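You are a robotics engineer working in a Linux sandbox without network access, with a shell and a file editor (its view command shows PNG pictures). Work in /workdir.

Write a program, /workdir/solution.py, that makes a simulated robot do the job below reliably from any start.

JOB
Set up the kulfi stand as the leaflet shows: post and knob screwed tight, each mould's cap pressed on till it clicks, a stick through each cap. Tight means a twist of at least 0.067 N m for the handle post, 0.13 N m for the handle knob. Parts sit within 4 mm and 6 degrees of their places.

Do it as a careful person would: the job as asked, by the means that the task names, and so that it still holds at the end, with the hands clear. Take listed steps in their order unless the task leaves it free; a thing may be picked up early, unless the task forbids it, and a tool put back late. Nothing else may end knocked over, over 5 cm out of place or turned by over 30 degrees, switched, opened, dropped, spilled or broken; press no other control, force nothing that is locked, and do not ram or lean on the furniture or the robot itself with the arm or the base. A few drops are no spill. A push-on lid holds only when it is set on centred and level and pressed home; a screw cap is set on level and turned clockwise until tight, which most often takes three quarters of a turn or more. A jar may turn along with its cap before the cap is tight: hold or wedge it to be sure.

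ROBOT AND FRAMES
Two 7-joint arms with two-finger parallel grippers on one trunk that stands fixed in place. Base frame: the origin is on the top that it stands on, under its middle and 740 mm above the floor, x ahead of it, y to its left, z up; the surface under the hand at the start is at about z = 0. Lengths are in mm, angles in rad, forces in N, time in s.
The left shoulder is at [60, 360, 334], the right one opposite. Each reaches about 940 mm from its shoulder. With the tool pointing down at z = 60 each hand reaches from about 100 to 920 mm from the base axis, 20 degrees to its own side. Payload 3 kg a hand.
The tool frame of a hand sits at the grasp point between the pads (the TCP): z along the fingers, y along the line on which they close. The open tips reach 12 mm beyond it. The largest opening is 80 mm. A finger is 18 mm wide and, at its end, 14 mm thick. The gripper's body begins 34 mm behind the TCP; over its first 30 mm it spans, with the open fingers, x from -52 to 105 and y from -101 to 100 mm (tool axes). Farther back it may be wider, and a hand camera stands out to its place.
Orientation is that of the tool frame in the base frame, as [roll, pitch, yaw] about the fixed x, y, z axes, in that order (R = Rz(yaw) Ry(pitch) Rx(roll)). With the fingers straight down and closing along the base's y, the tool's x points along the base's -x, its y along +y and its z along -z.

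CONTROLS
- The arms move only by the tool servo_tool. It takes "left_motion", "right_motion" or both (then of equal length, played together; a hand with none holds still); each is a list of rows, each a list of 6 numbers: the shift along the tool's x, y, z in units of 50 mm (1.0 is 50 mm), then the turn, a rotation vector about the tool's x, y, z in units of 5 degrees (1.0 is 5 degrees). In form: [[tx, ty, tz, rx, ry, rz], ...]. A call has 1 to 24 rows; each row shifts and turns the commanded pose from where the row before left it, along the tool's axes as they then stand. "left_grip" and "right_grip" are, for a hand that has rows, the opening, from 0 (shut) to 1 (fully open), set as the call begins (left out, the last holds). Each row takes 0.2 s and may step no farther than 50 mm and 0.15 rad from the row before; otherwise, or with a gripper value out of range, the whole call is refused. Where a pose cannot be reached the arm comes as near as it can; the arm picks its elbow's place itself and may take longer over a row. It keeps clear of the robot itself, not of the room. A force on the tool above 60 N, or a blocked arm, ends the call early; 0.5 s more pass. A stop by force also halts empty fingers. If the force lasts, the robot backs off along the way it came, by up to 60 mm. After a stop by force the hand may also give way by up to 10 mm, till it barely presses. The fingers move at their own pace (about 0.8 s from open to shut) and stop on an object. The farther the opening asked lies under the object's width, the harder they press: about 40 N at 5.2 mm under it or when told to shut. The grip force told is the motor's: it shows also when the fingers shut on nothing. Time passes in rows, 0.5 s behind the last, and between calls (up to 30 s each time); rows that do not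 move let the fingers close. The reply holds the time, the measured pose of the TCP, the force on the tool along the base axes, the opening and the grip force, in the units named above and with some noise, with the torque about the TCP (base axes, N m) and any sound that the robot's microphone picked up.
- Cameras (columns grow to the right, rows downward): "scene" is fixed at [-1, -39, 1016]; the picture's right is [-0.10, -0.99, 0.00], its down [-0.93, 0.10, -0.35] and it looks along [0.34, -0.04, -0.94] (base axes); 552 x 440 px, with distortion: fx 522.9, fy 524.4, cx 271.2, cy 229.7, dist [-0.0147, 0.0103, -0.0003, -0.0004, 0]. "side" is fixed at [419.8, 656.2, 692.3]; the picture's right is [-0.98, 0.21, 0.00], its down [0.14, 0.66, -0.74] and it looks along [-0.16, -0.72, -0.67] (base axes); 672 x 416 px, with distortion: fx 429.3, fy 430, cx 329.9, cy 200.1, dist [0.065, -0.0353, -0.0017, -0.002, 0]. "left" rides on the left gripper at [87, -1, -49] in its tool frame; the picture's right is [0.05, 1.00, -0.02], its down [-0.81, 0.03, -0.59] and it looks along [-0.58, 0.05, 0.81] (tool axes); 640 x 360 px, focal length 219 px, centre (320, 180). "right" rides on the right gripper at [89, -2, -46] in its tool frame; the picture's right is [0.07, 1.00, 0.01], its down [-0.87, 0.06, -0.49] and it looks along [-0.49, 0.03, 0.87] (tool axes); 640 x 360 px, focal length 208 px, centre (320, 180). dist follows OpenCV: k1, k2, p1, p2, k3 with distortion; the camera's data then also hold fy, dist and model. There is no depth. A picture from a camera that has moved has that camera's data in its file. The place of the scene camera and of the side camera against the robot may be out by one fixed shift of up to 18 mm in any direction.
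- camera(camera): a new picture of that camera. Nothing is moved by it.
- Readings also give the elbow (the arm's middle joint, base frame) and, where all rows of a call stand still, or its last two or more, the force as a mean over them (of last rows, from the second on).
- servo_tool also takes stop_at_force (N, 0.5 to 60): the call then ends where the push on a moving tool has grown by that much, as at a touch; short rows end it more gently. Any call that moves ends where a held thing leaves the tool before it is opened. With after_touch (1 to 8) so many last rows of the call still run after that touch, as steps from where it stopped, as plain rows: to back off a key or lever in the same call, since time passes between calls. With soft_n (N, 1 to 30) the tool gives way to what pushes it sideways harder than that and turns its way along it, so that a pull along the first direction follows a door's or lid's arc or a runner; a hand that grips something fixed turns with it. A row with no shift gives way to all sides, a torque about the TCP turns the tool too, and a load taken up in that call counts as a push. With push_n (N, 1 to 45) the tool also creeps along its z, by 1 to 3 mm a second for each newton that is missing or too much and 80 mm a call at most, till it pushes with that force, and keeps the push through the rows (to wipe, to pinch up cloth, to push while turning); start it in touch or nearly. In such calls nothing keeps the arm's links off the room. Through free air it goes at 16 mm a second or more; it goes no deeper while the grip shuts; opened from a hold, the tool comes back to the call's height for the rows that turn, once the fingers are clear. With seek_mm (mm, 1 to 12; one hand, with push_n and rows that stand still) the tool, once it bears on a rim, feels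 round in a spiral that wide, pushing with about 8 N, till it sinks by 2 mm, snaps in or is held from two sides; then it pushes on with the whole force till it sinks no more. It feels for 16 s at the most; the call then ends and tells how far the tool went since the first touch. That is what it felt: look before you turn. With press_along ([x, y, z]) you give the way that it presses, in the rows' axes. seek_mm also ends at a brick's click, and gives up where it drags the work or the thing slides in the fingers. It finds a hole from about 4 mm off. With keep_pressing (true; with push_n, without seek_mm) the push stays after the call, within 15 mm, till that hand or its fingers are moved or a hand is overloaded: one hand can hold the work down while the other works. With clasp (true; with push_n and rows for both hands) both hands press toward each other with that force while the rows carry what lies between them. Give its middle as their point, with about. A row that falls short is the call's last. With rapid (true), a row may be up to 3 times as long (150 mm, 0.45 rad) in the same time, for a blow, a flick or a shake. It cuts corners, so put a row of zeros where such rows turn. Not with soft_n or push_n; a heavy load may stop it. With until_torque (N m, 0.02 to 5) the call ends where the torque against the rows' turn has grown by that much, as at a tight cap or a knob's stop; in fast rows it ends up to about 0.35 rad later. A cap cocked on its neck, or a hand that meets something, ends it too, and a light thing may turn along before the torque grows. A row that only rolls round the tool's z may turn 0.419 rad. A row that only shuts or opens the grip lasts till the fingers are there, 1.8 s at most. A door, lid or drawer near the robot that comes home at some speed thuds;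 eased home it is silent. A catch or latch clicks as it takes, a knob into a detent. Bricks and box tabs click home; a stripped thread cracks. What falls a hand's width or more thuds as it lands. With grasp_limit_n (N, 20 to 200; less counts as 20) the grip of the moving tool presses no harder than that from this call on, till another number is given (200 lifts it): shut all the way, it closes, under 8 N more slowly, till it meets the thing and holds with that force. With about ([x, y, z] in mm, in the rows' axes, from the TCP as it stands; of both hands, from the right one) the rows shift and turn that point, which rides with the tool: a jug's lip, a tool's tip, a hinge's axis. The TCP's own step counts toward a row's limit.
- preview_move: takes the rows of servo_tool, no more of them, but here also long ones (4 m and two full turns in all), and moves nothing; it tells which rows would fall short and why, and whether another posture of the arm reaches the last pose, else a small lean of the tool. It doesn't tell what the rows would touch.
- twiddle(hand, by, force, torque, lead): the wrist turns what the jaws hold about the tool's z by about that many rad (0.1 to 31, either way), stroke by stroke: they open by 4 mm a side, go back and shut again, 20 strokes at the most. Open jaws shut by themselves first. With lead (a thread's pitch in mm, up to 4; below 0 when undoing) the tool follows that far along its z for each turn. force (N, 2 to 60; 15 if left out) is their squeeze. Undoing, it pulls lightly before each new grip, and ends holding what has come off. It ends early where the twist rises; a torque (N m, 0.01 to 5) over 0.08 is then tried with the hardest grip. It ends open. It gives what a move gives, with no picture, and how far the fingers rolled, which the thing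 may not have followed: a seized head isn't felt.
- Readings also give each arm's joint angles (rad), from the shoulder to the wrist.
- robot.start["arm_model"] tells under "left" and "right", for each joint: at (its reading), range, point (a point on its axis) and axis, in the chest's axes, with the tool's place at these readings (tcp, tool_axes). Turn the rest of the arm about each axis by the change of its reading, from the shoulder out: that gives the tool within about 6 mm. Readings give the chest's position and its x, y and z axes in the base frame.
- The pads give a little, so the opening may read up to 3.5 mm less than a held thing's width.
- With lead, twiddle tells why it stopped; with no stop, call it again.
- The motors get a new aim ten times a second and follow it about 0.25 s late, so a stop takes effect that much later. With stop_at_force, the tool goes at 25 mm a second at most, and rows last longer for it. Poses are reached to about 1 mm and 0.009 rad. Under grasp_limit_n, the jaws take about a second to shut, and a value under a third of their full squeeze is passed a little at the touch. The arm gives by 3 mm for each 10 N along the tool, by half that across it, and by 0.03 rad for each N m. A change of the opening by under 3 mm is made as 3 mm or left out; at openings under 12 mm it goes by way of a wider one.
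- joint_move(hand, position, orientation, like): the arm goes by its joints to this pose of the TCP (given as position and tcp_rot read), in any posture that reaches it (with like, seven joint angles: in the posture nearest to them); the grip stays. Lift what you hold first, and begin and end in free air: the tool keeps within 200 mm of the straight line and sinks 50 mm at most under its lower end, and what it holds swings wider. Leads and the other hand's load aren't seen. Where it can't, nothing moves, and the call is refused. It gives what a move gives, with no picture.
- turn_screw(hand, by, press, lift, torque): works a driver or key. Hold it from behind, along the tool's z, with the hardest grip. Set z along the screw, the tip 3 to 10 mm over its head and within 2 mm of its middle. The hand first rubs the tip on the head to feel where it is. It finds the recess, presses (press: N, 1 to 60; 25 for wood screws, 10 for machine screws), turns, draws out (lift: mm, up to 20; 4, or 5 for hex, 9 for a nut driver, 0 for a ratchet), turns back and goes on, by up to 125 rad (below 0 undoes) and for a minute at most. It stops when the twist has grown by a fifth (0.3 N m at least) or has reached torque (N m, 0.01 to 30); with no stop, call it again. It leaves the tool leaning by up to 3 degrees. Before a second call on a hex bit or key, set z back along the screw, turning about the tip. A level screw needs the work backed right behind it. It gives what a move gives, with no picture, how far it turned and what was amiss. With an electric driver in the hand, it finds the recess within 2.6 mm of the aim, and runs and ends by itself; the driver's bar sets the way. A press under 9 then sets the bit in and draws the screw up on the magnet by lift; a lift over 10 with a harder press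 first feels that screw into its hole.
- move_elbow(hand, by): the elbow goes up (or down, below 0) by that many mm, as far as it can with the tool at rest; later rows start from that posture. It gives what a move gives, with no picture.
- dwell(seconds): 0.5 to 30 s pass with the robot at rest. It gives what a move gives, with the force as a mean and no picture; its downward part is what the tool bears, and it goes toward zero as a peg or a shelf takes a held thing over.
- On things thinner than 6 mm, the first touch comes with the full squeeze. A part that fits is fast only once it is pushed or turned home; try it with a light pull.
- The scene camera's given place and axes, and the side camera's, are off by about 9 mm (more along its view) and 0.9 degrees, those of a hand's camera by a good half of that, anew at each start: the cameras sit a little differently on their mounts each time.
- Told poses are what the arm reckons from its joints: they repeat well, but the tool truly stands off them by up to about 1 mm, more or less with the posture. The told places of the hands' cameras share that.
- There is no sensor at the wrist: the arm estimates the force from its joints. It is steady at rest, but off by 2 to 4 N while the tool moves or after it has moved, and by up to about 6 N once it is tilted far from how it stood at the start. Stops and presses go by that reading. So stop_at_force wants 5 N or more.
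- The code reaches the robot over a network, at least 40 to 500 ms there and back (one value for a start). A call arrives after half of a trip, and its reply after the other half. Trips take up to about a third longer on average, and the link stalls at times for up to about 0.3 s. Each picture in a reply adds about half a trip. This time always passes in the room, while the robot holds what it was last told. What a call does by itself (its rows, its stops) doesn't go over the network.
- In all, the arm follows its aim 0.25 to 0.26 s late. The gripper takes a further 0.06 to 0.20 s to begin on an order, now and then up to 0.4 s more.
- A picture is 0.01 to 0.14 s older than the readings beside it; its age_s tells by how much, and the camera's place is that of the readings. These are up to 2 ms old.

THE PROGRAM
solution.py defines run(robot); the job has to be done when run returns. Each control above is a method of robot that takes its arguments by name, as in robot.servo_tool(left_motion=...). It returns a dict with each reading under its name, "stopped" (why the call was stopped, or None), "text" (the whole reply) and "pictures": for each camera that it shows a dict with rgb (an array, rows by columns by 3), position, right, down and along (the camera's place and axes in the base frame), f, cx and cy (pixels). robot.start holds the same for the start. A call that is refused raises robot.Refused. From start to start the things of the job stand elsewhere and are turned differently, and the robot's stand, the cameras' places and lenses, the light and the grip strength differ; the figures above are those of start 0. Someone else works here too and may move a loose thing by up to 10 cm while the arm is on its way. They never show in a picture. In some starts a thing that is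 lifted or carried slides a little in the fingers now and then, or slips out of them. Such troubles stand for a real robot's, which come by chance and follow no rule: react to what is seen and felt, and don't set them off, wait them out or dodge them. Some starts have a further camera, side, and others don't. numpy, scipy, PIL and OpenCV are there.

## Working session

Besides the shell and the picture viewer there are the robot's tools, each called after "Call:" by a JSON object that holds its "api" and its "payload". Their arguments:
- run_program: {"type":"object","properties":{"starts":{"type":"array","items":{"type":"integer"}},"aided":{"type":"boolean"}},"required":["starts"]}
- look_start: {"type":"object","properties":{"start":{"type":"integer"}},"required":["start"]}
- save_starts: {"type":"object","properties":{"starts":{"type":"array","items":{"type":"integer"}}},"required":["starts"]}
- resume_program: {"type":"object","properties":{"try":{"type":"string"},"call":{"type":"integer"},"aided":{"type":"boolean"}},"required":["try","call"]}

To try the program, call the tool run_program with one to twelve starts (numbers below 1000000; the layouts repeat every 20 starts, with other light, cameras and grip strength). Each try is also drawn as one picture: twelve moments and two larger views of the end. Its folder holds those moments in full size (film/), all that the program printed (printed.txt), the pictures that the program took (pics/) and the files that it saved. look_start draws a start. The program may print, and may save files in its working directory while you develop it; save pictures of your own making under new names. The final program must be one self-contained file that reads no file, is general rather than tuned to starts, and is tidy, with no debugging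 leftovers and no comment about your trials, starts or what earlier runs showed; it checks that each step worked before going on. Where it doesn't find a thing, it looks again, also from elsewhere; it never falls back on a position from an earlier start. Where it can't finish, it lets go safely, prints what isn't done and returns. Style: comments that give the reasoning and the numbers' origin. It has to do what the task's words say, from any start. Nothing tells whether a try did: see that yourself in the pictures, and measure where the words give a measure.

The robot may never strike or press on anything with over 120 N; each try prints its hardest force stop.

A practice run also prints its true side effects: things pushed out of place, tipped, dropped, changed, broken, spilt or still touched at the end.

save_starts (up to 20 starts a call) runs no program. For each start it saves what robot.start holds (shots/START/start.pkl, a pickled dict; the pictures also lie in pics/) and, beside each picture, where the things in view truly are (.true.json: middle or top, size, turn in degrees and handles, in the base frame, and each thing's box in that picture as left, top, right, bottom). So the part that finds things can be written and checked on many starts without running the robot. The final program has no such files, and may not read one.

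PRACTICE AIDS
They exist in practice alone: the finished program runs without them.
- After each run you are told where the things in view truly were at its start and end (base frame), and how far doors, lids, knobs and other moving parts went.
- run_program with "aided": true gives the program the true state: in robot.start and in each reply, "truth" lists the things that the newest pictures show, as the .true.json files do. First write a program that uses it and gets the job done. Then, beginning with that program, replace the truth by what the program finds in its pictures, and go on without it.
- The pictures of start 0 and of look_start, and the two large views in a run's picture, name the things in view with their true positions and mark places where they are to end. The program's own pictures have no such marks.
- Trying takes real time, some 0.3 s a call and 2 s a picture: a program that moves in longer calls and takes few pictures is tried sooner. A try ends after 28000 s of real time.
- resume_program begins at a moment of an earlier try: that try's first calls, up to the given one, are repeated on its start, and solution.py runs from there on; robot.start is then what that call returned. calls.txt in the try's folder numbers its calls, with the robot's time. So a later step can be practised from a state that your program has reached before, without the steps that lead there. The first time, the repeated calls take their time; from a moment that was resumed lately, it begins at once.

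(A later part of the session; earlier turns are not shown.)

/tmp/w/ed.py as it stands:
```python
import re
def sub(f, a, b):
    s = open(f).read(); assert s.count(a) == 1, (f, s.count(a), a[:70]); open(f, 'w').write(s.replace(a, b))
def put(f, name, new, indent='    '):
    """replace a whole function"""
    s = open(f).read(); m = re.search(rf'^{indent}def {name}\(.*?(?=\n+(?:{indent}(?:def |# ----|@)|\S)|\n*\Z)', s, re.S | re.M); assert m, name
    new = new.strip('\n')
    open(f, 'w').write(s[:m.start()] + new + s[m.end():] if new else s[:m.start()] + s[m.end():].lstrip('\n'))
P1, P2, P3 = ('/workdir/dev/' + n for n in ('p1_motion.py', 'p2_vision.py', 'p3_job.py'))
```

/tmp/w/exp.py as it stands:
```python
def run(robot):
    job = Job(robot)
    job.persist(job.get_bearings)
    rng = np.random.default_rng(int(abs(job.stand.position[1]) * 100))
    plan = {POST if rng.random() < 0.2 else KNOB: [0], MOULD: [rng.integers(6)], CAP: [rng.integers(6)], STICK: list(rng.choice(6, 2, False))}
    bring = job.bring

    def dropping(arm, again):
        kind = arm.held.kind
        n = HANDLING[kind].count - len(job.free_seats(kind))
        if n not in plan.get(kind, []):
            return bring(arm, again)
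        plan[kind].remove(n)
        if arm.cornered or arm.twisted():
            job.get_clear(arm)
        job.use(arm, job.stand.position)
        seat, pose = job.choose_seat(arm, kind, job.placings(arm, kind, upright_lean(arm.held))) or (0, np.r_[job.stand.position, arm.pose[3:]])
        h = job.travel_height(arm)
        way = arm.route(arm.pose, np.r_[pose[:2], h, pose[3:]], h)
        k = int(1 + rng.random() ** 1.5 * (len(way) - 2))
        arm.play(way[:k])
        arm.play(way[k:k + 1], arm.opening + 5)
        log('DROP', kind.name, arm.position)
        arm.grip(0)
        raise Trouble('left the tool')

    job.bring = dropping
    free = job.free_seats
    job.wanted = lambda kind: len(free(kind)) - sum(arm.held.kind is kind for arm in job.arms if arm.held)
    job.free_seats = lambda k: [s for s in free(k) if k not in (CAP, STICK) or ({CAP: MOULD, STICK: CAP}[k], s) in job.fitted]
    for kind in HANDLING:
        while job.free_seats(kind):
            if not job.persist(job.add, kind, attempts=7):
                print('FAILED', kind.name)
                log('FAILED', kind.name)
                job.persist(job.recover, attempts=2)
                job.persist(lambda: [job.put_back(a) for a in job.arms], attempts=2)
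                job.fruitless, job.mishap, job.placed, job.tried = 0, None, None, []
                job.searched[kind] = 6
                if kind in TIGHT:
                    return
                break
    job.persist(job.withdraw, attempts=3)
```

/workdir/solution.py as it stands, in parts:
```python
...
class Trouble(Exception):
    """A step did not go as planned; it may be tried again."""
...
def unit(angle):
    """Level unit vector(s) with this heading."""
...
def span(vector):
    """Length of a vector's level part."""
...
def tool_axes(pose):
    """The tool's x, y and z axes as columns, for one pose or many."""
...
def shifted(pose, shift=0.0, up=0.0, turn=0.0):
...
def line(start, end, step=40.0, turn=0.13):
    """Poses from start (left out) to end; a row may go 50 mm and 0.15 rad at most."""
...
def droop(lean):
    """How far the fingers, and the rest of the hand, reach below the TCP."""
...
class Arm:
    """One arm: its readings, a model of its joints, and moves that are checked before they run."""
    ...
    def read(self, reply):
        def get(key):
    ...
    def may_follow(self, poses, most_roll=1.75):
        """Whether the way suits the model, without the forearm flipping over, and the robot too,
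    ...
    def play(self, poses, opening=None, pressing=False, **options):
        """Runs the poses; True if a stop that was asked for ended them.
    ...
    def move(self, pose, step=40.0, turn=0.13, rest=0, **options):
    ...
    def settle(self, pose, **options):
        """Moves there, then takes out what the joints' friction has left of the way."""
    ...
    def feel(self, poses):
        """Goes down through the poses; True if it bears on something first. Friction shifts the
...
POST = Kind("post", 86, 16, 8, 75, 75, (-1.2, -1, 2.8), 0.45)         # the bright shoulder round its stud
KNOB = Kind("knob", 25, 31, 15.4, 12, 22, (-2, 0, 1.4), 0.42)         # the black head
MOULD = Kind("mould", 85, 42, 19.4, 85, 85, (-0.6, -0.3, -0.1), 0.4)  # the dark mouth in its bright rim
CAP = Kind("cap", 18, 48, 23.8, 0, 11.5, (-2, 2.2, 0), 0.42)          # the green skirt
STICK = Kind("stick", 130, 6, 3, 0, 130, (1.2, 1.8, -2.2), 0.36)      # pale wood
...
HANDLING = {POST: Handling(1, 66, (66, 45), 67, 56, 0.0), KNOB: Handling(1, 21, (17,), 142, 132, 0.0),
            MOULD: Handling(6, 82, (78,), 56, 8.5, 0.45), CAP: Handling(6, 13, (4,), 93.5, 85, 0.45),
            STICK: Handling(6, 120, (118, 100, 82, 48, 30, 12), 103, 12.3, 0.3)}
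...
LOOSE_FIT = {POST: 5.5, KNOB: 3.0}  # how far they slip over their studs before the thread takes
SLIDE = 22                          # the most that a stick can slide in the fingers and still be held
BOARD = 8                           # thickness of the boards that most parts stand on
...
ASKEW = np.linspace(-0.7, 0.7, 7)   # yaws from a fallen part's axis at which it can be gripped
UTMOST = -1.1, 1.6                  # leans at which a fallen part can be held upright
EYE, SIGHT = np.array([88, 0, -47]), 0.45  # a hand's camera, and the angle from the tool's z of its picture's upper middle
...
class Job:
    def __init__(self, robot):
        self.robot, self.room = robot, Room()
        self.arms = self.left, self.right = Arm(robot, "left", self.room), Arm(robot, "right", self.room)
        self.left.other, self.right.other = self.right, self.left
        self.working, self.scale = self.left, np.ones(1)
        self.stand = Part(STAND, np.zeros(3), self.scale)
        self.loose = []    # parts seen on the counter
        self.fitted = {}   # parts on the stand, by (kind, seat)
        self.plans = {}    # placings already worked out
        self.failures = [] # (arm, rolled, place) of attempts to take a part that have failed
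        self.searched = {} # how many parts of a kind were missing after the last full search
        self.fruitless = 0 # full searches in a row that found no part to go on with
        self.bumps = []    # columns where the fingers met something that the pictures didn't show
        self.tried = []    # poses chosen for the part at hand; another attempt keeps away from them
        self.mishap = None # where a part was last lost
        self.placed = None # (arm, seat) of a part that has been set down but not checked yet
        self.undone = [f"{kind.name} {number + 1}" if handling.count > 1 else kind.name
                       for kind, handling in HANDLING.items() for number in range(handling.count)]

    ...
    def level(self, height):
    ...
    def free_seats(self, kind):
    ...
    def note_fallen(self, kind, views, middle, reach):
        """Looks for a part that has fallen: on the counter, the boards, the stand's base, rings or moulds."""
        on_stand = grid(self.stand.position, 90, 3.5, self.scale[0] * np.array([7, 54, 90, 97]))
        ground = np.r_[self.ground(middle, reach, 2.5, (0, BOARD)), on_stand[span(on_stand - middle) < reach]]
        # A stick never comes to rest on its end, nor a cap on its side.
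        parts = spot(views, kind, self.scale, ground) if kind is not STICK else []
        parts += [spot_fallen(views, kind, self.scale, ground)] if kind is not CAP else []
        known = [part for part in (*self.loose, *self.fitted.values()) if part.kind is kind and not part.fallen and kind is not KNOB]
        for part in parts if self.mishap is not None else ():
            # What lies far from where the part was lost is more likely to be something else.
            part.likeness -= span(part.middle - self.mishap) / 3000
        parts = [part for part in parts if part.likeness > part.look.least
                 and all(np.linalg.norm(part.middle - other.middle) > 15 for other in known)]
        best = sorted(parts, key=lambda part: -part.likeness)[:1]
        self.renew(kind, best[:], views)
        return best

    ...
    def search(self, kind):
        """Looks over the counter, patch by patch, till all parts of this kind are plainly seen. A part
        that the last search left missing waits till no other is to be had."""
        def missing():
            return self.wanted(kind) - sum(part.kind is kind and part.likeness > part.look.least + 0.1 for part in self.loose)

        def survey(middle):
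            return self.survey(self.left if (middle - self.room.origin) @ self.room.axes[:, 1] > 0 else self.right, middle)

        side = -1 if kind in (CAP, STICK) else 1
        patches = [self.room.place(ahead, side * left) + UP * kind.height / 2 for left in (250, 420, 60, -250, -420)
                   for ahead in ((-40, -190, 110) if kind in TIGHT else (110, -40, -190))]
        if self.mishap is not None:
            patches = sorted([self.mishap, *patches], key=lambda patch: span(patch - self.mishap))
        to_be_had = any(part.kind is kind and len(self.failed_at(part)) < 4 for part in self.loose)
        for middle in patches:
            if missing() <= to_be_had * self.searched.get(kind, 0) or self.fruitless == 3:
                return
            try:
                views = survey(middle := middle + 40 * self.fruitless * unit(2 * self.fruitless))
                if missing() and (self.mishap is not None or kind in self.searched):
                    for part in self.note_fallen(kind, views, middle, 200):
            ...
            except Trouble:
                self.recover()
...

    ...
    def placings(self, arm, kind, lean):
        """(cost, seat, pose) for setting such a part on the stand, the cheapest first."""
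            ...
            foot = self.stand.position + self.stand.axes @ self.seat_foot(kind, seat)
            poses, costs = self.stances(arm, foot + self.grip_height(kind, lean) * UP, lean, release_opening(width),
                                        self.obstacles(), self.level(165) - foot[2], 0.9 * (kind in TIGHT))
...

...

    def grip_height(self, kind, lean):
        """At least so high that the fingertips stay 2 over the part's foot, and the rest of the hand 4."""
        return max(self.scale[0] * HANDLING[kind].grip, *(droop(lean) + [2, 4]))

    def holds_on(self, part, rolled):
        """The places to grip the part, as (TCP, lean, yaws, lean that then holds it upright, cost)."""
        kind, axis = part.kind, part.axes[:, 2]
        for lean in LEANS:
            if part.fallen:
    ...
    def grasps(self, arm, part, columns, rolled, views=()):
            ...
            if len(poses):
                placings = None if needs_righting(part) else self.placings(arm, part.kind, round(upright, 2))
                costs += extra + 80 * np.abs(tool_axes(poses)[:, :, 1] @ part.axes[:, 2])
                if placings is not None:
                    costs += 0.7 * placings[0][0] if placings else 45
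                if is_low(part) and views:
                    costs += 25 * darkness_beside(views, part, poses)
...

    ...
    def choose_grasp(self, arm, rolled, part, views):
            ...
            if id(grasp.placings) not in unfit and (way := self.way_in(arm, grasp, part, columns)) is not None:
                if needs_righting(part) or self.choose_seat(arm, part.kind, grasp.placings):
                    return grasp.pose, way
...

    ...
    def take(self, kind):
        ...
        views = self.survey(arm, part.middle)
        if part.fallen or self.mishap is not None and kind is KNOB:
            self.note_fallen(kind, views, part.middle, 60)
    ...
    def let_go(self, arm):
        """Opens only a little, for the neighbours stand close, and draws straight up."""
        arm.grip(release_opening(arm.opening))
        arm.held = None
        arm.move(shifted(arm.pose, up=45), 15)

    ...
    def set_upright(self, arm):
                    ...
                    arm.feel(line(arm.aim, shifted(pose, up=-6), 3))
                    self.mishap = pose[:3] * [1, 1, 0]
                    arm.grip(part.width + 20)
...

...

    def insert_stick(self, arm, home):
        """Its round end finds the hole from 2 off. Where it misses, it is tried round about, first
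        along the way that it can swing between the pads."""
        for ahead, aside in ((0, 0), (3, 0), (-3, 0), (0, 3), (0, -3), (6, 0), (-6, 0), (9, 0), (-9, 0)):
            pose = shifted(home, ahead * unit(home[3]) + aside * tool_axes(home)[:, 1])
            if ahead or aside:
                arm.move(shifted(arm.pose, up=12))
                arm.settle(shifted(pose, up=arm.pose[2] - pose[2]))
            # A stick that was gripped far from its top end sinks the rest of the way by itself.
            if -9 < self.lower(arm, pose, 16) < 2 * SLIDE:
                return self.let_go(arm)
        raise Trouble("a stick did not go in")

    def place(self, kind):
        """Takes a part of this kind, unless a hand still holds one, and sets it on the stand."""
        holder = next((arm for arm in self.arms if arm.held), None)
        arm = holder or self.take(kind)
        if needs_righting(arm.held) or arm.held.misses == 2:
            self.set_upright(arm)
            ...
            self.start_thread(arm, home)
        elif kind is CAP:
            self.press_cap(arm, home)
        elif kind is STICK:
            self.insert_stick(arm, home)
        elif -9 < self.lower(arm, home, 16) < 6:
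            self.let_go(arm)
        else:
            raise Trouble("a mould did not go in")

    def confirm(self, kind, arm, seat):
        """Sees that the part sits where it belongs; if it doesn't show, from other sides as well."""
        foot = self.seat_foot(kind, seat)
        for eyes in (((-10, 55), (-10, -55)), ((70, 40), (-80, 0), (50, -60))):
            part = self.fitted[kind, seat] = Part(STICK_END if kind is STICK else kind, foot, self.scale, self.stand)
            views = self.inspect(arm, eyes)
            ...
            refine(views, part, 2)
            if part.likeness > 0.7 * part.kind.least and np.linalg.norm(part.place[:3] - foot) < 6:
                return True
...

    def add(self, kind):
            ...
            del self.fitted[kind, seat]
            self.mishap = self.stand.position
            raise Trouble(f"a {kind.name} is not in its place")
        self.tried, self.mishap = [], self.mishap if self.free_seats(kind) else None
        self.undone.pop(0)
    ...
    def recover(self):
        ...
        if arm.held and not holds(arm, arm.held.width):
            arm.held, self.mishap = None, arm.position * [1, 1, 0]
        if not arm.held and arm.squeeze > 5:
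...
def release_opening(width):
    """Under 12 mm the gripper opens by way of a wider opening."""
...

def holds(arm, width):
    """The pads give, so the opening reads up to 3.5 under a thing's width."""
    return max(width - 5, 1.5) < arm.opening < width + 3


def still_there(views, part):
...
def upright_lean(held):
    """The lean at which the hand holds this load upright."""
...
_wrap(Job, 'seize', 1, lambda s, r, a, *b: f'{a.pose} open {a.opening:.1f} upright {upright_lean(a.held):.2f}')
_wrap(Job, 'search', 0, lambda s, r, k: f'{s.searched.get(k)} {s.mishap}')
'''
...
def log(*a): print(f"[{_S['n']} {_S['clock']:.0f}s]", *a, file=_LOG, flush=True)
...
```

View /workdir/v/a.png

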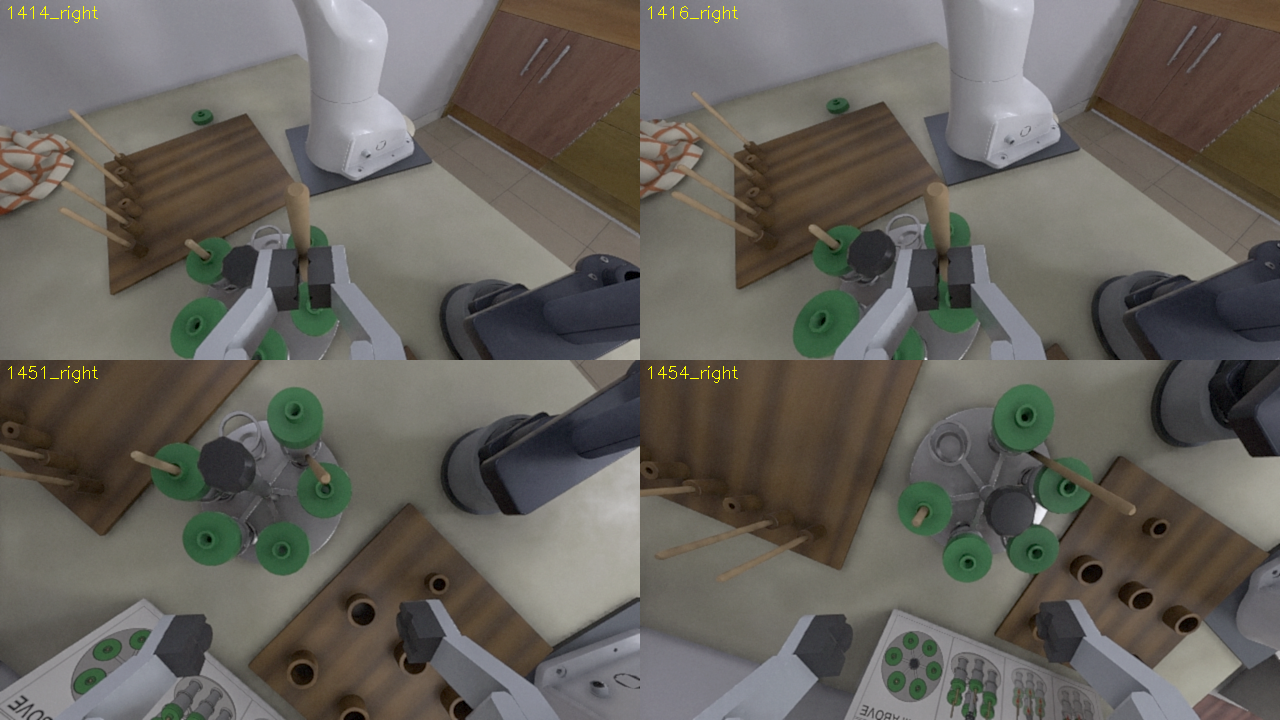

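```bash
cd /tmp/w; cat > e4.py <<'EOF'
from ed import *
# mishaps per kind
sub(P3, "self.mishap = None # where a part was last lost", "self.mishaps = {}  # where a part of a kind was last lost")
sub(P3, """        for part in parts if self.mishap is not None else ():
            # What lies far from where the part was lost is more likely to be something else.
            part.likeness -= span(part.middle - self.mishap) / 3000
""", """        for part in parts:
            # What lies far from where the part was lost is more likely to be something else.
            part.likeness -= span(part.middle - self.mishaps.get(kind, part.middle)) / 3000
""")
sub(P3, """        if self.mishap is not None:
            patches = sorted([self.mishap, *patches], key=lambda patch: span(patch - self.mishap))
""", """        if kind in self.mishaps:
            patches = sorted([self.mishaps[kind], *patches], key=lambda patch: span(patch - self.mishaps[kind]))
""")
sub(P3, "(self.mishap is not None or kind in self.searched)", "(kind in self.mishaps or kind in self.searched)")
sub(P3, "if part.fallen or self.mishap is not None and kind is KNOB:", "if part.fallen or kind is KNOB and kind in self.mishaps:")
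sub(P3, "self.mishap = pose[:3] * [1, 1, 0]", "self.mishaps[part.kind], self.placed = pose[:3] * [1, 1, 0], None")
sub(P3, "self.mishap = self.stand.position", "self.mishaps[kind] = self.stand.position")
sub(P3, "self.tried, self.mishap = [], self.mishap if self.free_seats(kind) else None", "self.tried = []")
sub(P3, "arm.held, self.mishap = None, arm.position * [1, 1, 0]", "self.mishaps[arm.held.kind], arm.held = arm.position * [1, 1, 0], None")
# righting
put(P3, 'needs_righting', '''
def needs_righting(part, upright):
    """Only moulds and sticks go in so easily that a grip from the side will do."""
    return part.fallen and not (part.kind in (MOULD, STICK) and UTMOST[0] < upright < UTMOST[1])
''', '')
sub(P3, "UTMOST = -1.1, 1.6 ", "UTMOST = -1.1, 1.7 ")
sub(P3, "None if needs_righting(part) else", "None if needs_righting(part, upright) else")
sub(P3, """                if placings is not None:
                    costs += 0.7 * placings[0][0] if placings else 45
""", """                costs += 0.7 * placings[0][0] if placings else 45 + 25 * (placings is None)
""")
sub(P3, "if needs_righting(part) or self.choose_seat", "if grasp.placings is None or self.choose_seat")
sub(P3, "if needs_righting(arm.held) or", "if needs_righting(arm.held, upright_lean(arm.held)) or")
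# grips
put(P3, 'grip_height', '''
    def grip_height(self, kind, lean):
        """A tall part is held more surely up to 10 deeper, as far as the hand's body stays 9 over its
        top. The fingertips always stay 2 over the part's foot, and the rest of the hand 4."""
        grip, top = self.scale[0] * HANDLING[kind].grip, self.scale[0] * kind.height
        deep = np.clip(top + 9 + droop(lean)[1], grip - 10, grip)
        return max(grip if kind in (KNOB, CAP) else deep, *(droop(lean) + [2, 4]))
''')
sub(P3, "SLIDE = 22 ", "SLIDE = 30 ")
put(P3, 'holds', '''
def holds(arm, width):
    """The pads give by up to 3.5, and a mould is narrower below its rim."""
    return 0.85 * width - 3.5 < arm.opening < width + 3
''', '')
sub(P3, """        arm.grip(release_opening(arm.opening))
        arm.held = None
""", """        arm.grip(release_opening(max(arm.opening, arm.held.width if arm.held else 0)))
        arm.held = None
""")
put(P3, 'insert_stick', '''
    def insert_stick(self, arm, home):
        """Its end finds the hole from 2 off. Where it misses, it is tried round about, first along the
        way that it can swing between the pads. Once it is well in, it sinks the rest of the way by itself."""
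        entry = self.scale[0] * (HANDLING[STICK].entry - HANDLING[STICK].home)
        end = max(-3, self.level(HANDLING[STICK].entry) + droop(home[4])[0] + 2 - home[2])
        for ahead, aside in ((0, 0), (3, 0), (-3, 0), (0, 3), (0, -3), (6, 0), (-6, 0), (9, 0), (-9, 0)):
            pose = shifted(home, ahead * unit(home[3]) + aside * tool_axes(home)[:, 1])
            if ahead or aside:
                arm.move(shifted(arm.pose, up=12))
                arm.settle(shifted(pose, up=arm.pose[2] - pose[2]))
            inside = shifted(pose, up=min(entry - 6, arm.pose[2] - pose[2]))
            arm.feel(np.r_[line(arm.aim, inside, 2.5), line(inside, shifted(pose, up=end), 5)])
            if arm.pose[2] < home[2] + entry / 2:
                return self.let_go(arm)
        raise Trouble("a stick did not go in")
''')
sub(P3, """        for eyes in (((-10, 55), (-10, -55)), ((70, 40), (-80, 0), (50, -60))):
""", """        for eyes, least in ((((-10, 55), (-10, -55)), 0.55), (((70, 40), (-80, 0), (50, -60)), 0.6 * kind.least)):
""")
sub(P3, "if part.likeness > 0.7 * part.kind.least and np", "if part.likeness > least and np")
sub(P3, "if it doesn't show, from other sides as well", "unless that is plain, from other sides as well")
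EOF
python3 e4.py; sed -i "s/{s.mishap}/{s.mishaps.get(k)}/" /workdir/dev/hooks.txt; cat >> /workdir/dev/hooks.txt <<'EOF'
_feel = Arm.feel
def _felt(arm, poses):
    r = _feel(arm, poses)
    if arm.held and arm.held.kind is STICK: log('< lower stick', r, f'= {arm.pose[2] - poses[-1][2] - 3:.1f}')
    return r
Arm.feel = _felt
EOF
python3 - <<'EOF'
s=open('/tmp/w/exp.py').read()
s=s.replace("{POST if rng.random() < 0.2 else KNOB: [0], MOULD: [rng.integers(6)], CAP: [rng.integers(6)],","{MOULD: [rng.integers(6)], CAP: list(rng.choice(5, 2, False)),")
s=s.replace("""        arm.play(way[k:k + 1], arm.opening + 5)
""","""        if kind is CAP:
            tip = line(arm.pose, np.r_[arm.pose[:2], arm.pose[2] + 40, arm.pose[3], min(arm.pose[4] + 1.1, 1.6)])
            while len(tip) > 1 and not arm.may_follow(tip): tip = tip[:-1]
            arm.play(tip)
            arm.grip(arm.opening + 5)
        else:
            arm.play(way[k:k + 1], arm.opening + 8)
""")
s=s.replace("                job.fruitless, job.mishap, job.placed, job.tried = 0, None, None, []","                job.fruitless, job.placed, job.tried = 0, None, []").replace("attempts=7","attempts=9")
open('/tmp/w/exp.py','w').write(s)
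EOF
/workdir/dev/build; /workdir/dev/bexp; grep -n "mishap\b" /workdir/solution.py
```

```text
1919 /tmp/w/lib.py
```

Call:
{"api": "run_program", "payload": {"starts": [61,62,65,149,150,57], "aided": true}}

```text
start 61: the program ran to its end; ended at 3080 s after 1953 calls; force stops 1, the hardest at 89 N; side effects: none; picture: runs/047_start61/film.png
truly, at the start (base frame, mm): kulfi stand middle [318.0, -63.0, 26.0], turned -90.0 degrees; kulfi mould middle [359.0, 256.0, 45.0], turned 59.0 degrees; kulfi stick middle [465.0, -222.0, 69.0], turned 90.0 degrees; kulfi mould middle [352.0, 164.0, 45.0], turned 120.0 degrees; kulfi stick middle [465.0, -265.0, 69.0], turned 90.0 degrees; kulfi mould middle [343.0, 105.0, 45.0], turned -156.0 degrees; kulfi stick middle [465.0, -307.0, 69.0], turned 90.0 degrees; kulfi mould middle [501.0, 67.0, 45.0], turned 107.0 degrees; kulfi stick middle [465.0, -350.0, 69.0], turned 90.0 degrees; kulfi mould middle [446.0, 244.0, 45.0], turned -3.0 degrees; kulfi stick middle [442.0, -399.0, 69.0], turned -12.0 degrees; kulfi mould middle [484.0, -73.0, 36.0], turned -171.0 degrees; kulfi stick middle [444.0, -424.0, 69.0], turned -27.0 degrees; handle post middle [246.0, 183.0, 45.0], turned -136.0 degrees; handle knob middle [122.0, 139.0, 4.0], turned 153.0 degrees; kulfi mould cap middle [280.0, -216.0, 9.0], turned 61.0 degrees
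truly, at the end (base frame, mm): kulfi stand middle [284.0, -78.0, 26.0], turned 65.0 degrees; kulfi mould middle [312.0, -17.0, 45.0], turned 87.0 degrees; kulfi stick middle [246.0, -24.0, 73.0], turned 164.0 degrees; kulfi mould middle [245.0, -24.0, 45.0], turned -55.0 degrees; kulfi stick middle [325.0, -131.0, 73.0], turned 44.0 degrees; kulfi mould middle [351.0, -71.0, 45.0], turned -166.0 degrees; kulfi stick middle [258.0, -137.0, 73.0], turned -7.0 degrees; kulfi mould middle [218.0, -83.0, 45.0], turned -12.0 degrees; kulfi stick middle [312.0, -16.0, 73.0], turned 143.0 degrees; kulfi mould middle [257.0, -137.0, 45.0], turned -56.0 degrees; kulfi stick middle [218.0, -83.0, 73.0], turned 108.0 degrees; kulfi mould middle [324.0, -131.0, 45.0], turned -114.0 degrees; kulfi stick middle [443.0, -373.0, 2.0], turned 8.0 degrees; handle post middle [284.0, -78.0, 97.0], turned -36.0 degrees; handle knob middle [284.0, -78.0, 144.0], turned -39.0 degrees; kulfi mould cap middle [218.0, -83.0, 90.0], turned -126.0 degrees
Setback: stopped in row 1 (left hand): the held thing left the tool; the commanded pose is now the measured one
Setback: left the tool
Setback: the right hand can't get at a mould that way
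Setback: the right hand can't get at a mould that way
Setback: a mould did not go in
Setback: a mould did not go in
Setback: a mould has to be taken anew
Setback: the right arm fell short
Setback: left the tool
Setback: the left arm fell short
Setback: the right hand can't get at a cap that way
Setback: left the tool
Setback: the left arm fell short
Setback: no cap was found that a hand can get at
Setback: no cap was found that a hand can get at
Setback: no cap was found that a hand can get at
Setback: no cap was found that a hand can get at
Setback: no cap was found that a hand can get at
Setback: no cap was found that a hand can get at
Setback: no cap was found that a hand can get at
Setback: no cap was found that a hand can get at
Setback: no cap was found that a hand can get at
FAILED cap
Setback: left the tool
Setback: a stick is no longer where it was
Setback: stopped in row 10 (right hand): the force on the tool passed its limit at 89 N (the readings are from after the stop); the commanded pose is now the measured one
Setback: left the tool

start 62: the program ran to its end; ended at 2955 s after 1990 calls; force stops 3, the hardest at 69 N; side effects: none; picture: runs/047_start62/film.png
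truly, at the start (base frame, mm): kulfi stand middle [286.0, 14.0, 33.0], turned -86.0 degrees; kulfi mould middle [285.0, 402.0, 51.0], turned 137.0 degrees; kulfi stick middle [444.0, -141.0, 74.0], turned 94.0 degrees; kulfi mould middle [334.0, 303.0, 51.0], turned 119.0 degrees; kulfi stick middle [447.0, -182.0, 74.0], turned 94.0 degrees; kulfi mould middle [294.0, 215.0, 51.0], turned 150.0 degrees; kulfi stick middle [450.0, -224.0, 74.0], turned 94.0 degrees; kulfi mould middle [437.0, 239.0, 51.0], turned -162.0 degrees; kulfi stick middle [453.0, -266.0, 74.0], turned 94.0 degrees; kulfi mould middle [399.0, 314.0, 51.0], turned 174.0 degrees; kulfi stick middle [455.0, -307.0, 74.0], turned 94.0 degrees; kulfi mould middle [356.0, 219.0, 51.0], turned -32.0 degrees; kulfi stick middle [458.0, -349.0, 74.0], turned 94.0 degrees; handle post middle [198.0, 257.0, 51.0], turned -137.0 degrees; handle knob middle [167.0, 233.0, 19.0], turned 135.0 degrees; kulfi mould cap middle [274.0, -169.0, 16.0], turned -49.0 degrees
truly, at the end (base frame, mm): kulfi stand middle [286.0, 16.0, 33.0], turned -100.0 degrees; kulfi mould middle [298.0, 79.0, 51.0], turned 155.0 degrees; kulfi stick middle [236.0, 57.0, 78.0], turned 149.0 degrees; kulfi mould middle [276.0, -47.0, 51.0], turned 86.0 degrees; kulfi stick middle [348.0, 38.0, 78.0], turned 127.0 degrees; kulfi mould middle [236.0, 57.0, 51.0], turned 28.0 degrees; kulfi stick middle [297.0, 79.0, 78.0], turned -7.0 degrees; kulfi mould middle [348.0, 39.0, 51.0], turned 180.0 degrees; kulfi stick middle [276.0, -47.0, 78.0], turned 68.0 degrees; kulfi mould middle [226.0, -7.0, 51.0], turned 92.0 degrees; kulfi stick middle [226.0, -7.0, 78.0], turned -172.0 degrees; kulfi mould middle [21.0, 243.0,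 15.0], turned -92.0 degrees; kulfi stick middle [294.0, -52.0, 29.0], turned 163.0 degrees; handle post middle [286.0, 16.0, 101.0], turned -18.0 degrees; handle knob middle [286.0, 16.0, 148.0], turned -43.0 degrees; kulfi mould cap middle [348.0, 39.0, 95.0], turned -100.0 degrees
Setback: left the tool
Setback: stopped in row 5 (left hand): the force on the tool passed its limit at 60 N (the readings are from after the stop); the commanded pose is now the measured one
Setback: stopped in row 2 (left hand): the force on the tool passed its limit at 69 N (the readings are from after the stop); the commanded pose is now the measured one
Setback: a mould did not go in
Setback: a mould did not go in
Setback: a mould has to be taken anew
Setback: the stand is not to be seen
Setback: no mould was found that a hand can get at
Setback: no mould was found that a hand can get at
Setback: no mould was found that a hand can get at
Setback: no mould was found that a hand can get at
Setback: no mould was found that a hand can get at
Setback: no mould was found that a hand can get at
Setback: no mould was found that a hand can get at
Setback: no mould was found that a hand can get at
Setback: no mould was found that a hand can get at
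FAILED mould
Setback: left the tool
Setback: left the tool
Setback: the stand is not to be seen
Setback: left the tool
Setback: the hand met something beside a stick
Setback: a stick has to be taken anew
Setback: the left arm fell short
Setback: left the tool
Setback: a stick is not in its place

start 65: the program ran to its end; ended at 2980 s after 1711 calls; force stops 0; side effects: none; picture: runs/047_start65/film.png
truly, at the start (base frame, mm): kulfi stand middle [312.0, -74.0, 31.0], turned -90.0 degrees; kulfi mould middle [348.0, 298.0, 49.0], turned 63.0 degrees; kulfi stick middle [465.0, -245.0, 72.0], turned 89.0 degrees; kulfi mould middle [374.0, 185.0, 49.0], turned 86.0 degrees; kulfi stick middle [464.0, -287.0, 72.0], turned 89.0 degrees; kulfi mould middle [322.0, 106.0, 49.0], turned 131.0 degrees; kulfi stick middle [463.0, -328.0, 72.0], turned 89.0 degrees; kulfi mould middle [463.0, 269.0, 49.0], turned 83.0 degrees; kulfi stick middle [463.0, -369.0, 72.0], turned 89.0 degrees; kulfi mould middle [470.0, 13.0, 41.0], turned -137.0 degrees; kulfi stick middle [462.0, -411.0, 72.0], turned 89.0 degrees; kulfi mould middle [389.0, 128.0, 49.0], turned -55.0 degrees; kulfi stick middle [461.0, -452.0, 72.0], turned 89.0 degrees; handle post middle [227.0, 147.0, 49.0], turned -140.0 degrees; handle knob middle [239.0, 248.0, 18.0], turned 130.0 degrees; kulfi mould cap middle [236.0, -313.0, 14.0], turned -137.0 degrees
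truly, at the end (base frame, mm): kulfi stand middle [312.0, -73.0, 31.0], turned -93.0 degrees; kulfi mould middle [255.0, -102.0, 49.0], turned -22.0 degrees; kulfi stick middle [369.0, -44.0, 76.0], turned 120.0 degrees; kulfi mould middle [257.0, -40.0, 49.0], turned -34.0 degrees; kulfi stick middle [255.0, -101.0, 76.0], turned -165.0 degrees; kulfi mould middle [316.0, -9.0, 49.0], turned -177.0 degrees; kulfi stick middle [364.0, -108.0, 76.0], turned 131.0 degrees; kulfi mould middle [368.0, -44.0, 49.0], turned 69.0 degrees; kulfi stick middle [257.0, -40.0, 76.0], turned -165.0 degrees; kulfi mould middle [308.0, -139.0, 49.0], turned 147.0 degrees; kulfi stick middle [308.0, -139.0, 76.0], turned -168.0 degrees; kulfi mould middle [365.0, -107.0, 49.0], turned -117.0 degrees; kulfi stick middle [316.0, -9.0, 76.0], turned 128.0 degrees; handle post middle [312.0, -73.0, 99.0], turned 39.0 degrees; handle knob middle [312.0, -73.0, 145.0], turned -151.0 degrees; kulfi mould cap middle [365.0, -107.0, 93.0], turned -61.0 degrees
Setback: left the tool
Setback: the hand met something beside a mould
Setback: the grip missed a mould
Setback: a mould did not go in
Setback: a mould did not go in
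Setback: a mould has to be taken anew
Setback: stopped in row 9 (right hand): the arm was blocked (hand on something outside); the commanded pose is now the measured one
Setback: left the tool
Setback: left the tool
Setback: stopped in row 4 (right hand): the held thing left the tool; the commanded pose is now the measured one
Setback: left the tool

start 149: the program ran to its end; ended at 3095 s after 2208 calls; force stops 0; side effects: none; picture: runs/047_start149/film.png
truly, at the start (base frame, mm): kulfi stand middle [266.0, 68.0, 31.0], turned -98.0 degrees; kulfi mould middle [330.0, 419.0, 47.0], turned 74.0 degrees; kulfi stick middle [401.0, -98.0, 69.0], turned 88.0 degrees; kulfi mould middle [325.0, 331.0, 47.0], turned 59.0 degrees; kulfi stick middle [400.0, -137.0, 69.0], turned 88.0 degrees; kulfi mould middle [321.0, 243.0, 47.0], turned -104.0 degrees; kulfi stick middle [398.0, -176.0, 69.0], turned 88.0 degrees; kulfi mould middle [413.0, 200.0, 47.0], turned -75.0 degrees; kulfi stick middle [397.0, -215.0, 69.0], turned 88.0 degrees; kulfi mould middle [395.0, 425.0, 47.0], turned 47.0 degrees; kulfi stick middle [396.0, -255.0, 69.0], turned 88.0 degrees; kulfi mould middle [413.0, 49.0, 39.0], turned -80.0 degrees; kulfi stick middle [395.0, -294.0, 69.0], turned 88.0 degrees; handle post middle [234.0, 313.0, 48.0], turned -104.0 degrees; handle knob middle [285.0, 292.0, 18.0], turned 116.0 degrees; kulfi mould cap middle [80.0, -96.0, 6.0], turned 16.0 degrees
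truly, at the end (base frame, mm): kulfi stand middle [265.0, 66.0, 31.0], turned -99.0 degrees; kulfi mould middle [274.0, 126.0, 47.0], turned 87.0 degrees; kulfi stick middle [322.0, 87.0, 73.0], turned 98.0 degrees; kulfi mould middle [218.0, 104.0, 47.0], turned -75.0 degrees; kulfi stick middle [480.0, -88.0, 5.0], turned 126.0 degrees; kulfi mould middle [256.0, 5.0, 47.0], turned -142.0 degrees; kulfi stick middle [257.0, 4.0, 73.0], turned 1.0 degrees; kulfi mould middle [338.0, 142.0, 14.0], turned 178.0 degrees; kulfi stick middle [274.0, 126.0, 73.0], turned -157.0 degrees; kulfi mould middle [323.0, 87.0, 47.0], turned -12.0 degrees; kulfi stick middle [218.0, 103.0, 73.0], turned 158.0 degrees; kulfi mould middle [209.0, 43.0, 47.0], turned 18.0 degrees; kulfi stick middle [210.0, 43.0, 73.0], turned -101.0 degrees; handle post middle [265.0, 66.0, 95.0], turned -42.0 degrees; handle knob middle [265.0, 66.0, 139.0], turned 18.0 degrees; kulfi mould cap middle [256.0, 5.0, 89.0], turned -26.0 degrees
Setback: stopped in row 3 (left hand): the held thing left the tool; the commanded pose is now the measured one
Setback: left the tool
Setback: no mould was found that a hand can get at
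Setback: no mould was found that a hand can get at
Setback: no mould was found that a hand can get at
Setback: no mould was found that a hand can get at
Setback: no mould was found that a hand can get at
Setback: no mould was found that a hand can get at
Setback: no mould was found that a hand can get at
Setback: no mould was found that a hand can get at
Setback: no mould was found that a hand can get at
FAILED mould
Setback: the right hand can't get at a cap that way
Setback: stopped in row 3 (right hand): the held thing left the tool; the commanded pose is now the measured one
Setback: stopped in row 10 (right hand): the held thing left the tool; the commanded pose is now the measured one
Setback: stopped in row 1 (right hand): the held thing left the tool; the commanded pose is now the measured one
Setback: the hand met something beside a cap
Setback: there is no bare place for a cap
Setback: a cap has to be taken anew
Setback: left the tool
Setback: the stand has been moved
Setback: left the tool
Setback: the hand met something beside a stick
Setback: left the tool
Setback: the hand met something beside a stick
Setback: the hand met something beside a stick

start 150: the program ran to its end; ended at 1506 s after 874 calls; force stops 0; side effects: kulfi mould0 is still touched; kulfi cap1 is still touched; picture: runs/047_start150/film.png
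truly, at the start (base frame, mm): kulfi stand middle [321.0, 37.0, 29.0], turned -92.0 degrees; kulfi mould middle [394.0, 358.0, 46.0], turned 178.0 degrees; kulfi stick middle [449.0, -145.0, 70.0], turned 89.0 degrees; kulfi mould middle [380.0, 279.0, 46.0], turned 171.0 degrees; kulfi stick middle [448.0, -186.0, 70.0], turned 89.0 degrees; kulfi mould middle [474.0, 49.0, 38.0], turned -69.0 degrees; kulfi stick middle [448.0, -228.0, 70.0], turned 89.0 degrees; kulfi mould middle [468.0, 392.0, 46.0], turned 141.0 degrees; kulfi stick middle [447.0, -270.0, 70.0], turned 89.0 degrees; kulfi mould middle [472.0, 164.0, 46.0], turned 162.0 degrees; kulfi stick middle [446.0, -312.0, 70.0], turned 89.0 degrees; kulfi mould middle [378.0, 172.0, 46.0], turned -97.0 degrees; kulfi stick middle [445.0, -354.0, 70.0], turned 89.0 degrees; handle post middle [259.0, 258.0, 47.0], turned -120.0 degrees; handle knob middle [220.0, 331.0, 15.0], turned 96.0 degrees; kulfi mould cap middle [161.0, -190.0, 8.0], turned 32.0 degrees
truly, at the end (base frame, mm): kulfi stand middle [376.0, 85.0, 29.0], turned -99.0 degrees; kulfi mould middle [229.0, 535.0, 255.0], turned -135.0 degrees; kulfi stick middle [450.0, -145.0, 70.0], turned 89.0 degrees; kulfi mould middle [379.0, 302.0, 46.0], turned 171.0 degrees; kulfi stick middle [449.0, -186.0, 70.0], turned 89.0 degrees; kulfi mould middle [483.0, 51.0, 38.0], turned -77.0 degrees; kulfi stick middle [448.0, -228.0, 70.0], turned 89.0 degrees; kulfi mould middle [467.0, 416.0, 46.0], turned 141.0 degrees; kulfi stick middle [447.0, -270.0, 70.0], turned 89.0 degrees; kulfi mould middle [472.0, 185.0, 46.0], turned 162.0 degrees; kulfi stick middle [446.0, -312.0, 70.0], turned 89.0 degrees; kulfi mould middle [379.0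, 194.0, 46.0], turned -97.0 degrees; kulfi stick middle [445.0, -354.0, 70.0], turned 89.0 degrees; handle post middle [376.0, 85.0, 97.0], turned -153.0 degrees; handle knob middle [376.0, 85.0, 144.0], turned -175.0 degrees; kulfi mould cap middle [161.0, -190.0, 8.0], turned 32.0 degrees
Setback: stopped in row 6 (left hand): the held thing left the tool; the commanded pose is now the measured one
Setback: a post has to be taken anew
Setback: a post is no longer where it was
Setback: a post is no longer where it was
Setback: a post has to be taken anew
Setback: the left arm fell short
Setback: a mould did not go in
Setback: the stand is not to be seen
Setback: the stand is not to be seen
Setback: the stand is not to be seen
Setback: the stand is not to be seen
Setback: the stand is not to be seen
Setback: the stand is not to be seen
Setback: the stand is not to be seen
Setback: the stand is not to be seen
FAILED mould
Setback: the stand has been moved
Setback: the stand is not to be seen
Setback: the stand is not to be seen
Setback: the stand is not to be seen
Setback: the stand is not to be seen
Setback: the stand is not to be seen
Setback: the stand is not to be seen
Setback: the stand is not to be seen
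Setback: the stand is not to be seen
FAILED cap
Setback: the right arm can't get there
Setback: the right arm can't get there
Setback: the right arm can't get there
Setback: the right arm can't get there
Setback: the right arm can't get there

start 57: the program ran to its end; ended at 1131 s after 790 calls; force stops 1, the hardest at 60 N; side effects: none; picture: runs/047_start57/film.png
truly, at the start (base frame, mm): kulfi stand middle [293.0, -3.0, 28.0], turned -87.0 degrees; kulfi mould middle [346.0, 339.0, 46.0], turned -114.0 degrees; kulfi stick middle [446.0, -155.0, 69.0], turned 93.0 degrees; kulfi mould middle [301.0, 258.0, 46.0], turned -11.0 degrees; kulfi stick middle [449.0, -197.0, 69.0], turned 93.0 degrees; kulfi mould middle [304.0, 164.0, 46.0], turned 102.0 degrees; kulfi stick middle [451.0, -239.0, 69.0], turned 93.0 degrees; kulfi mould middle [414.0, 311.0, 46.0], turned -138.0 degrees; kulfi stick middle [453.0, -281.0, 69.0], turned 93.0 degrees; kulfi mould middle [441.0, 29.0, 37.0], turned 64.0 degrees; kulfi stick middle [455.0, -322.0, 69.0], turned 93.0 degrees; kulfi mould middle [406.0, 219.0, 46.0], turned -116.0 degrees; kulfi stick middle [457.0, -364.0, 69.0], turned 93.0 degrees; handle post middle [207.0, 230.0, 46.0], turned 49.0 degrees; handle knob middle [163.0, 235.0, 14.0], turned 40.0 degrees; kulfi mould cap middle [206.0, -190.0, 10.0], turned 22.0 degrees
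truly, at the end (base frame, mm): kulfi stand middle [292.0, 0.0, 28.0], turned 166.0 degrees; kulfi mould middle [235.0, 435.0, 14.0], turned -170.0 degrees; kulfi stick middle [446.0, -155.0, 69.0], turned 93.0 degrees; kulfi mould middle [301.0, 258.0, 46.0], turned -11.0 degrees; kulfi stick middle [449.0, -197.0, 69.0], turned 93.0 degrees; kulfi mould middle [304.0, 164.0, 46.0], turned 102.0 degrees; kulfi stick middle [451.0, -239.0, 69.0], turned 93.0 degrees; kulfi mould middle [414.0, 311.0, 46.0], turned -138.0 degrees; kulfi stick middle [453.0, -281.0, 69.0], turned 93.0 degrees; kulfi mould middle [311.0, -63.0, 46.0], turned 5.0 degrees; kulfi stick middle [311.0, -62.0, 73.0], turned 30.0 degrees; kulfi mould middle [406.0, 219.0, 46.0], turned -116.0 degrees; kulfi stick middle [457.0, -365.0, 69.0], turned 93.0 degrees; handle post middle [292.0, 0.0, 97.0], turned 27.0 degrees; handle knob middle [292.0, 0.0, 143.0], turned -139.0 degrees; kulfi mould cap middle [206.0, -189.0, 10.0], turned 22.0 degrees
Setback: a knob is no longer where it was
Setback: a knob is no longer where it was
Setback: stopped (right hand): the force on the tool passed its limit at 60 N (the readings are from after the stop); the commanded pose is now the measured one
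Setback: stopped in row 4 (left hand): the held thing left the tool; the commanded pose is now the measured one
Setback: the stand is not to be seen
Setback: the stand is not to be seen
Setback: the stand is not to be seen
Setback: the stand is not to be seen
Setback: the stand is not to be seen
Setback: the stand is not to be seen
Setback: the stand is not to be seen
Setback: the stand is not to be seen
FAILED mould
Setback: the stand is not to be seen
Setback: left the tool
```

```bash
cd /workdir; ls; ls dev; wc -l dev/p*.py; ls runs 2>/dev/null | tail -20; ls tries 2>/dev/null | tail
```

```text
dev
pics
runs
shots
solution.py
start0
v
base0.py
base1.py
base2.py
bexp
build
calls.py
caps.pkl
crop.py
data.py
ev
fake.py
hook.py
hooks.txt
kin0.py
layouts.pkl
lg
mont.py
old
old2
old3
old4
old5
ortho0.py
p1_motion.py
p2_vision.py
p3_job.py
ref.pkl
replay.py
room0.py
stat.py
survey0.py
tr
tw.py
   565 dev/p1_motion.py
   368 dev/p2_vision.py
   986 dev/p3_job.py
  1919 total
044_start25
044_start26
045_start20
045_start27
045_start28
045_start30
045_start31
045_start32
046_start40
046_start47
046_start48
046_start50
046_start51
046_start52
047_start149
047_start150
047_start57
047_start61
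047_start62
047_start65
```

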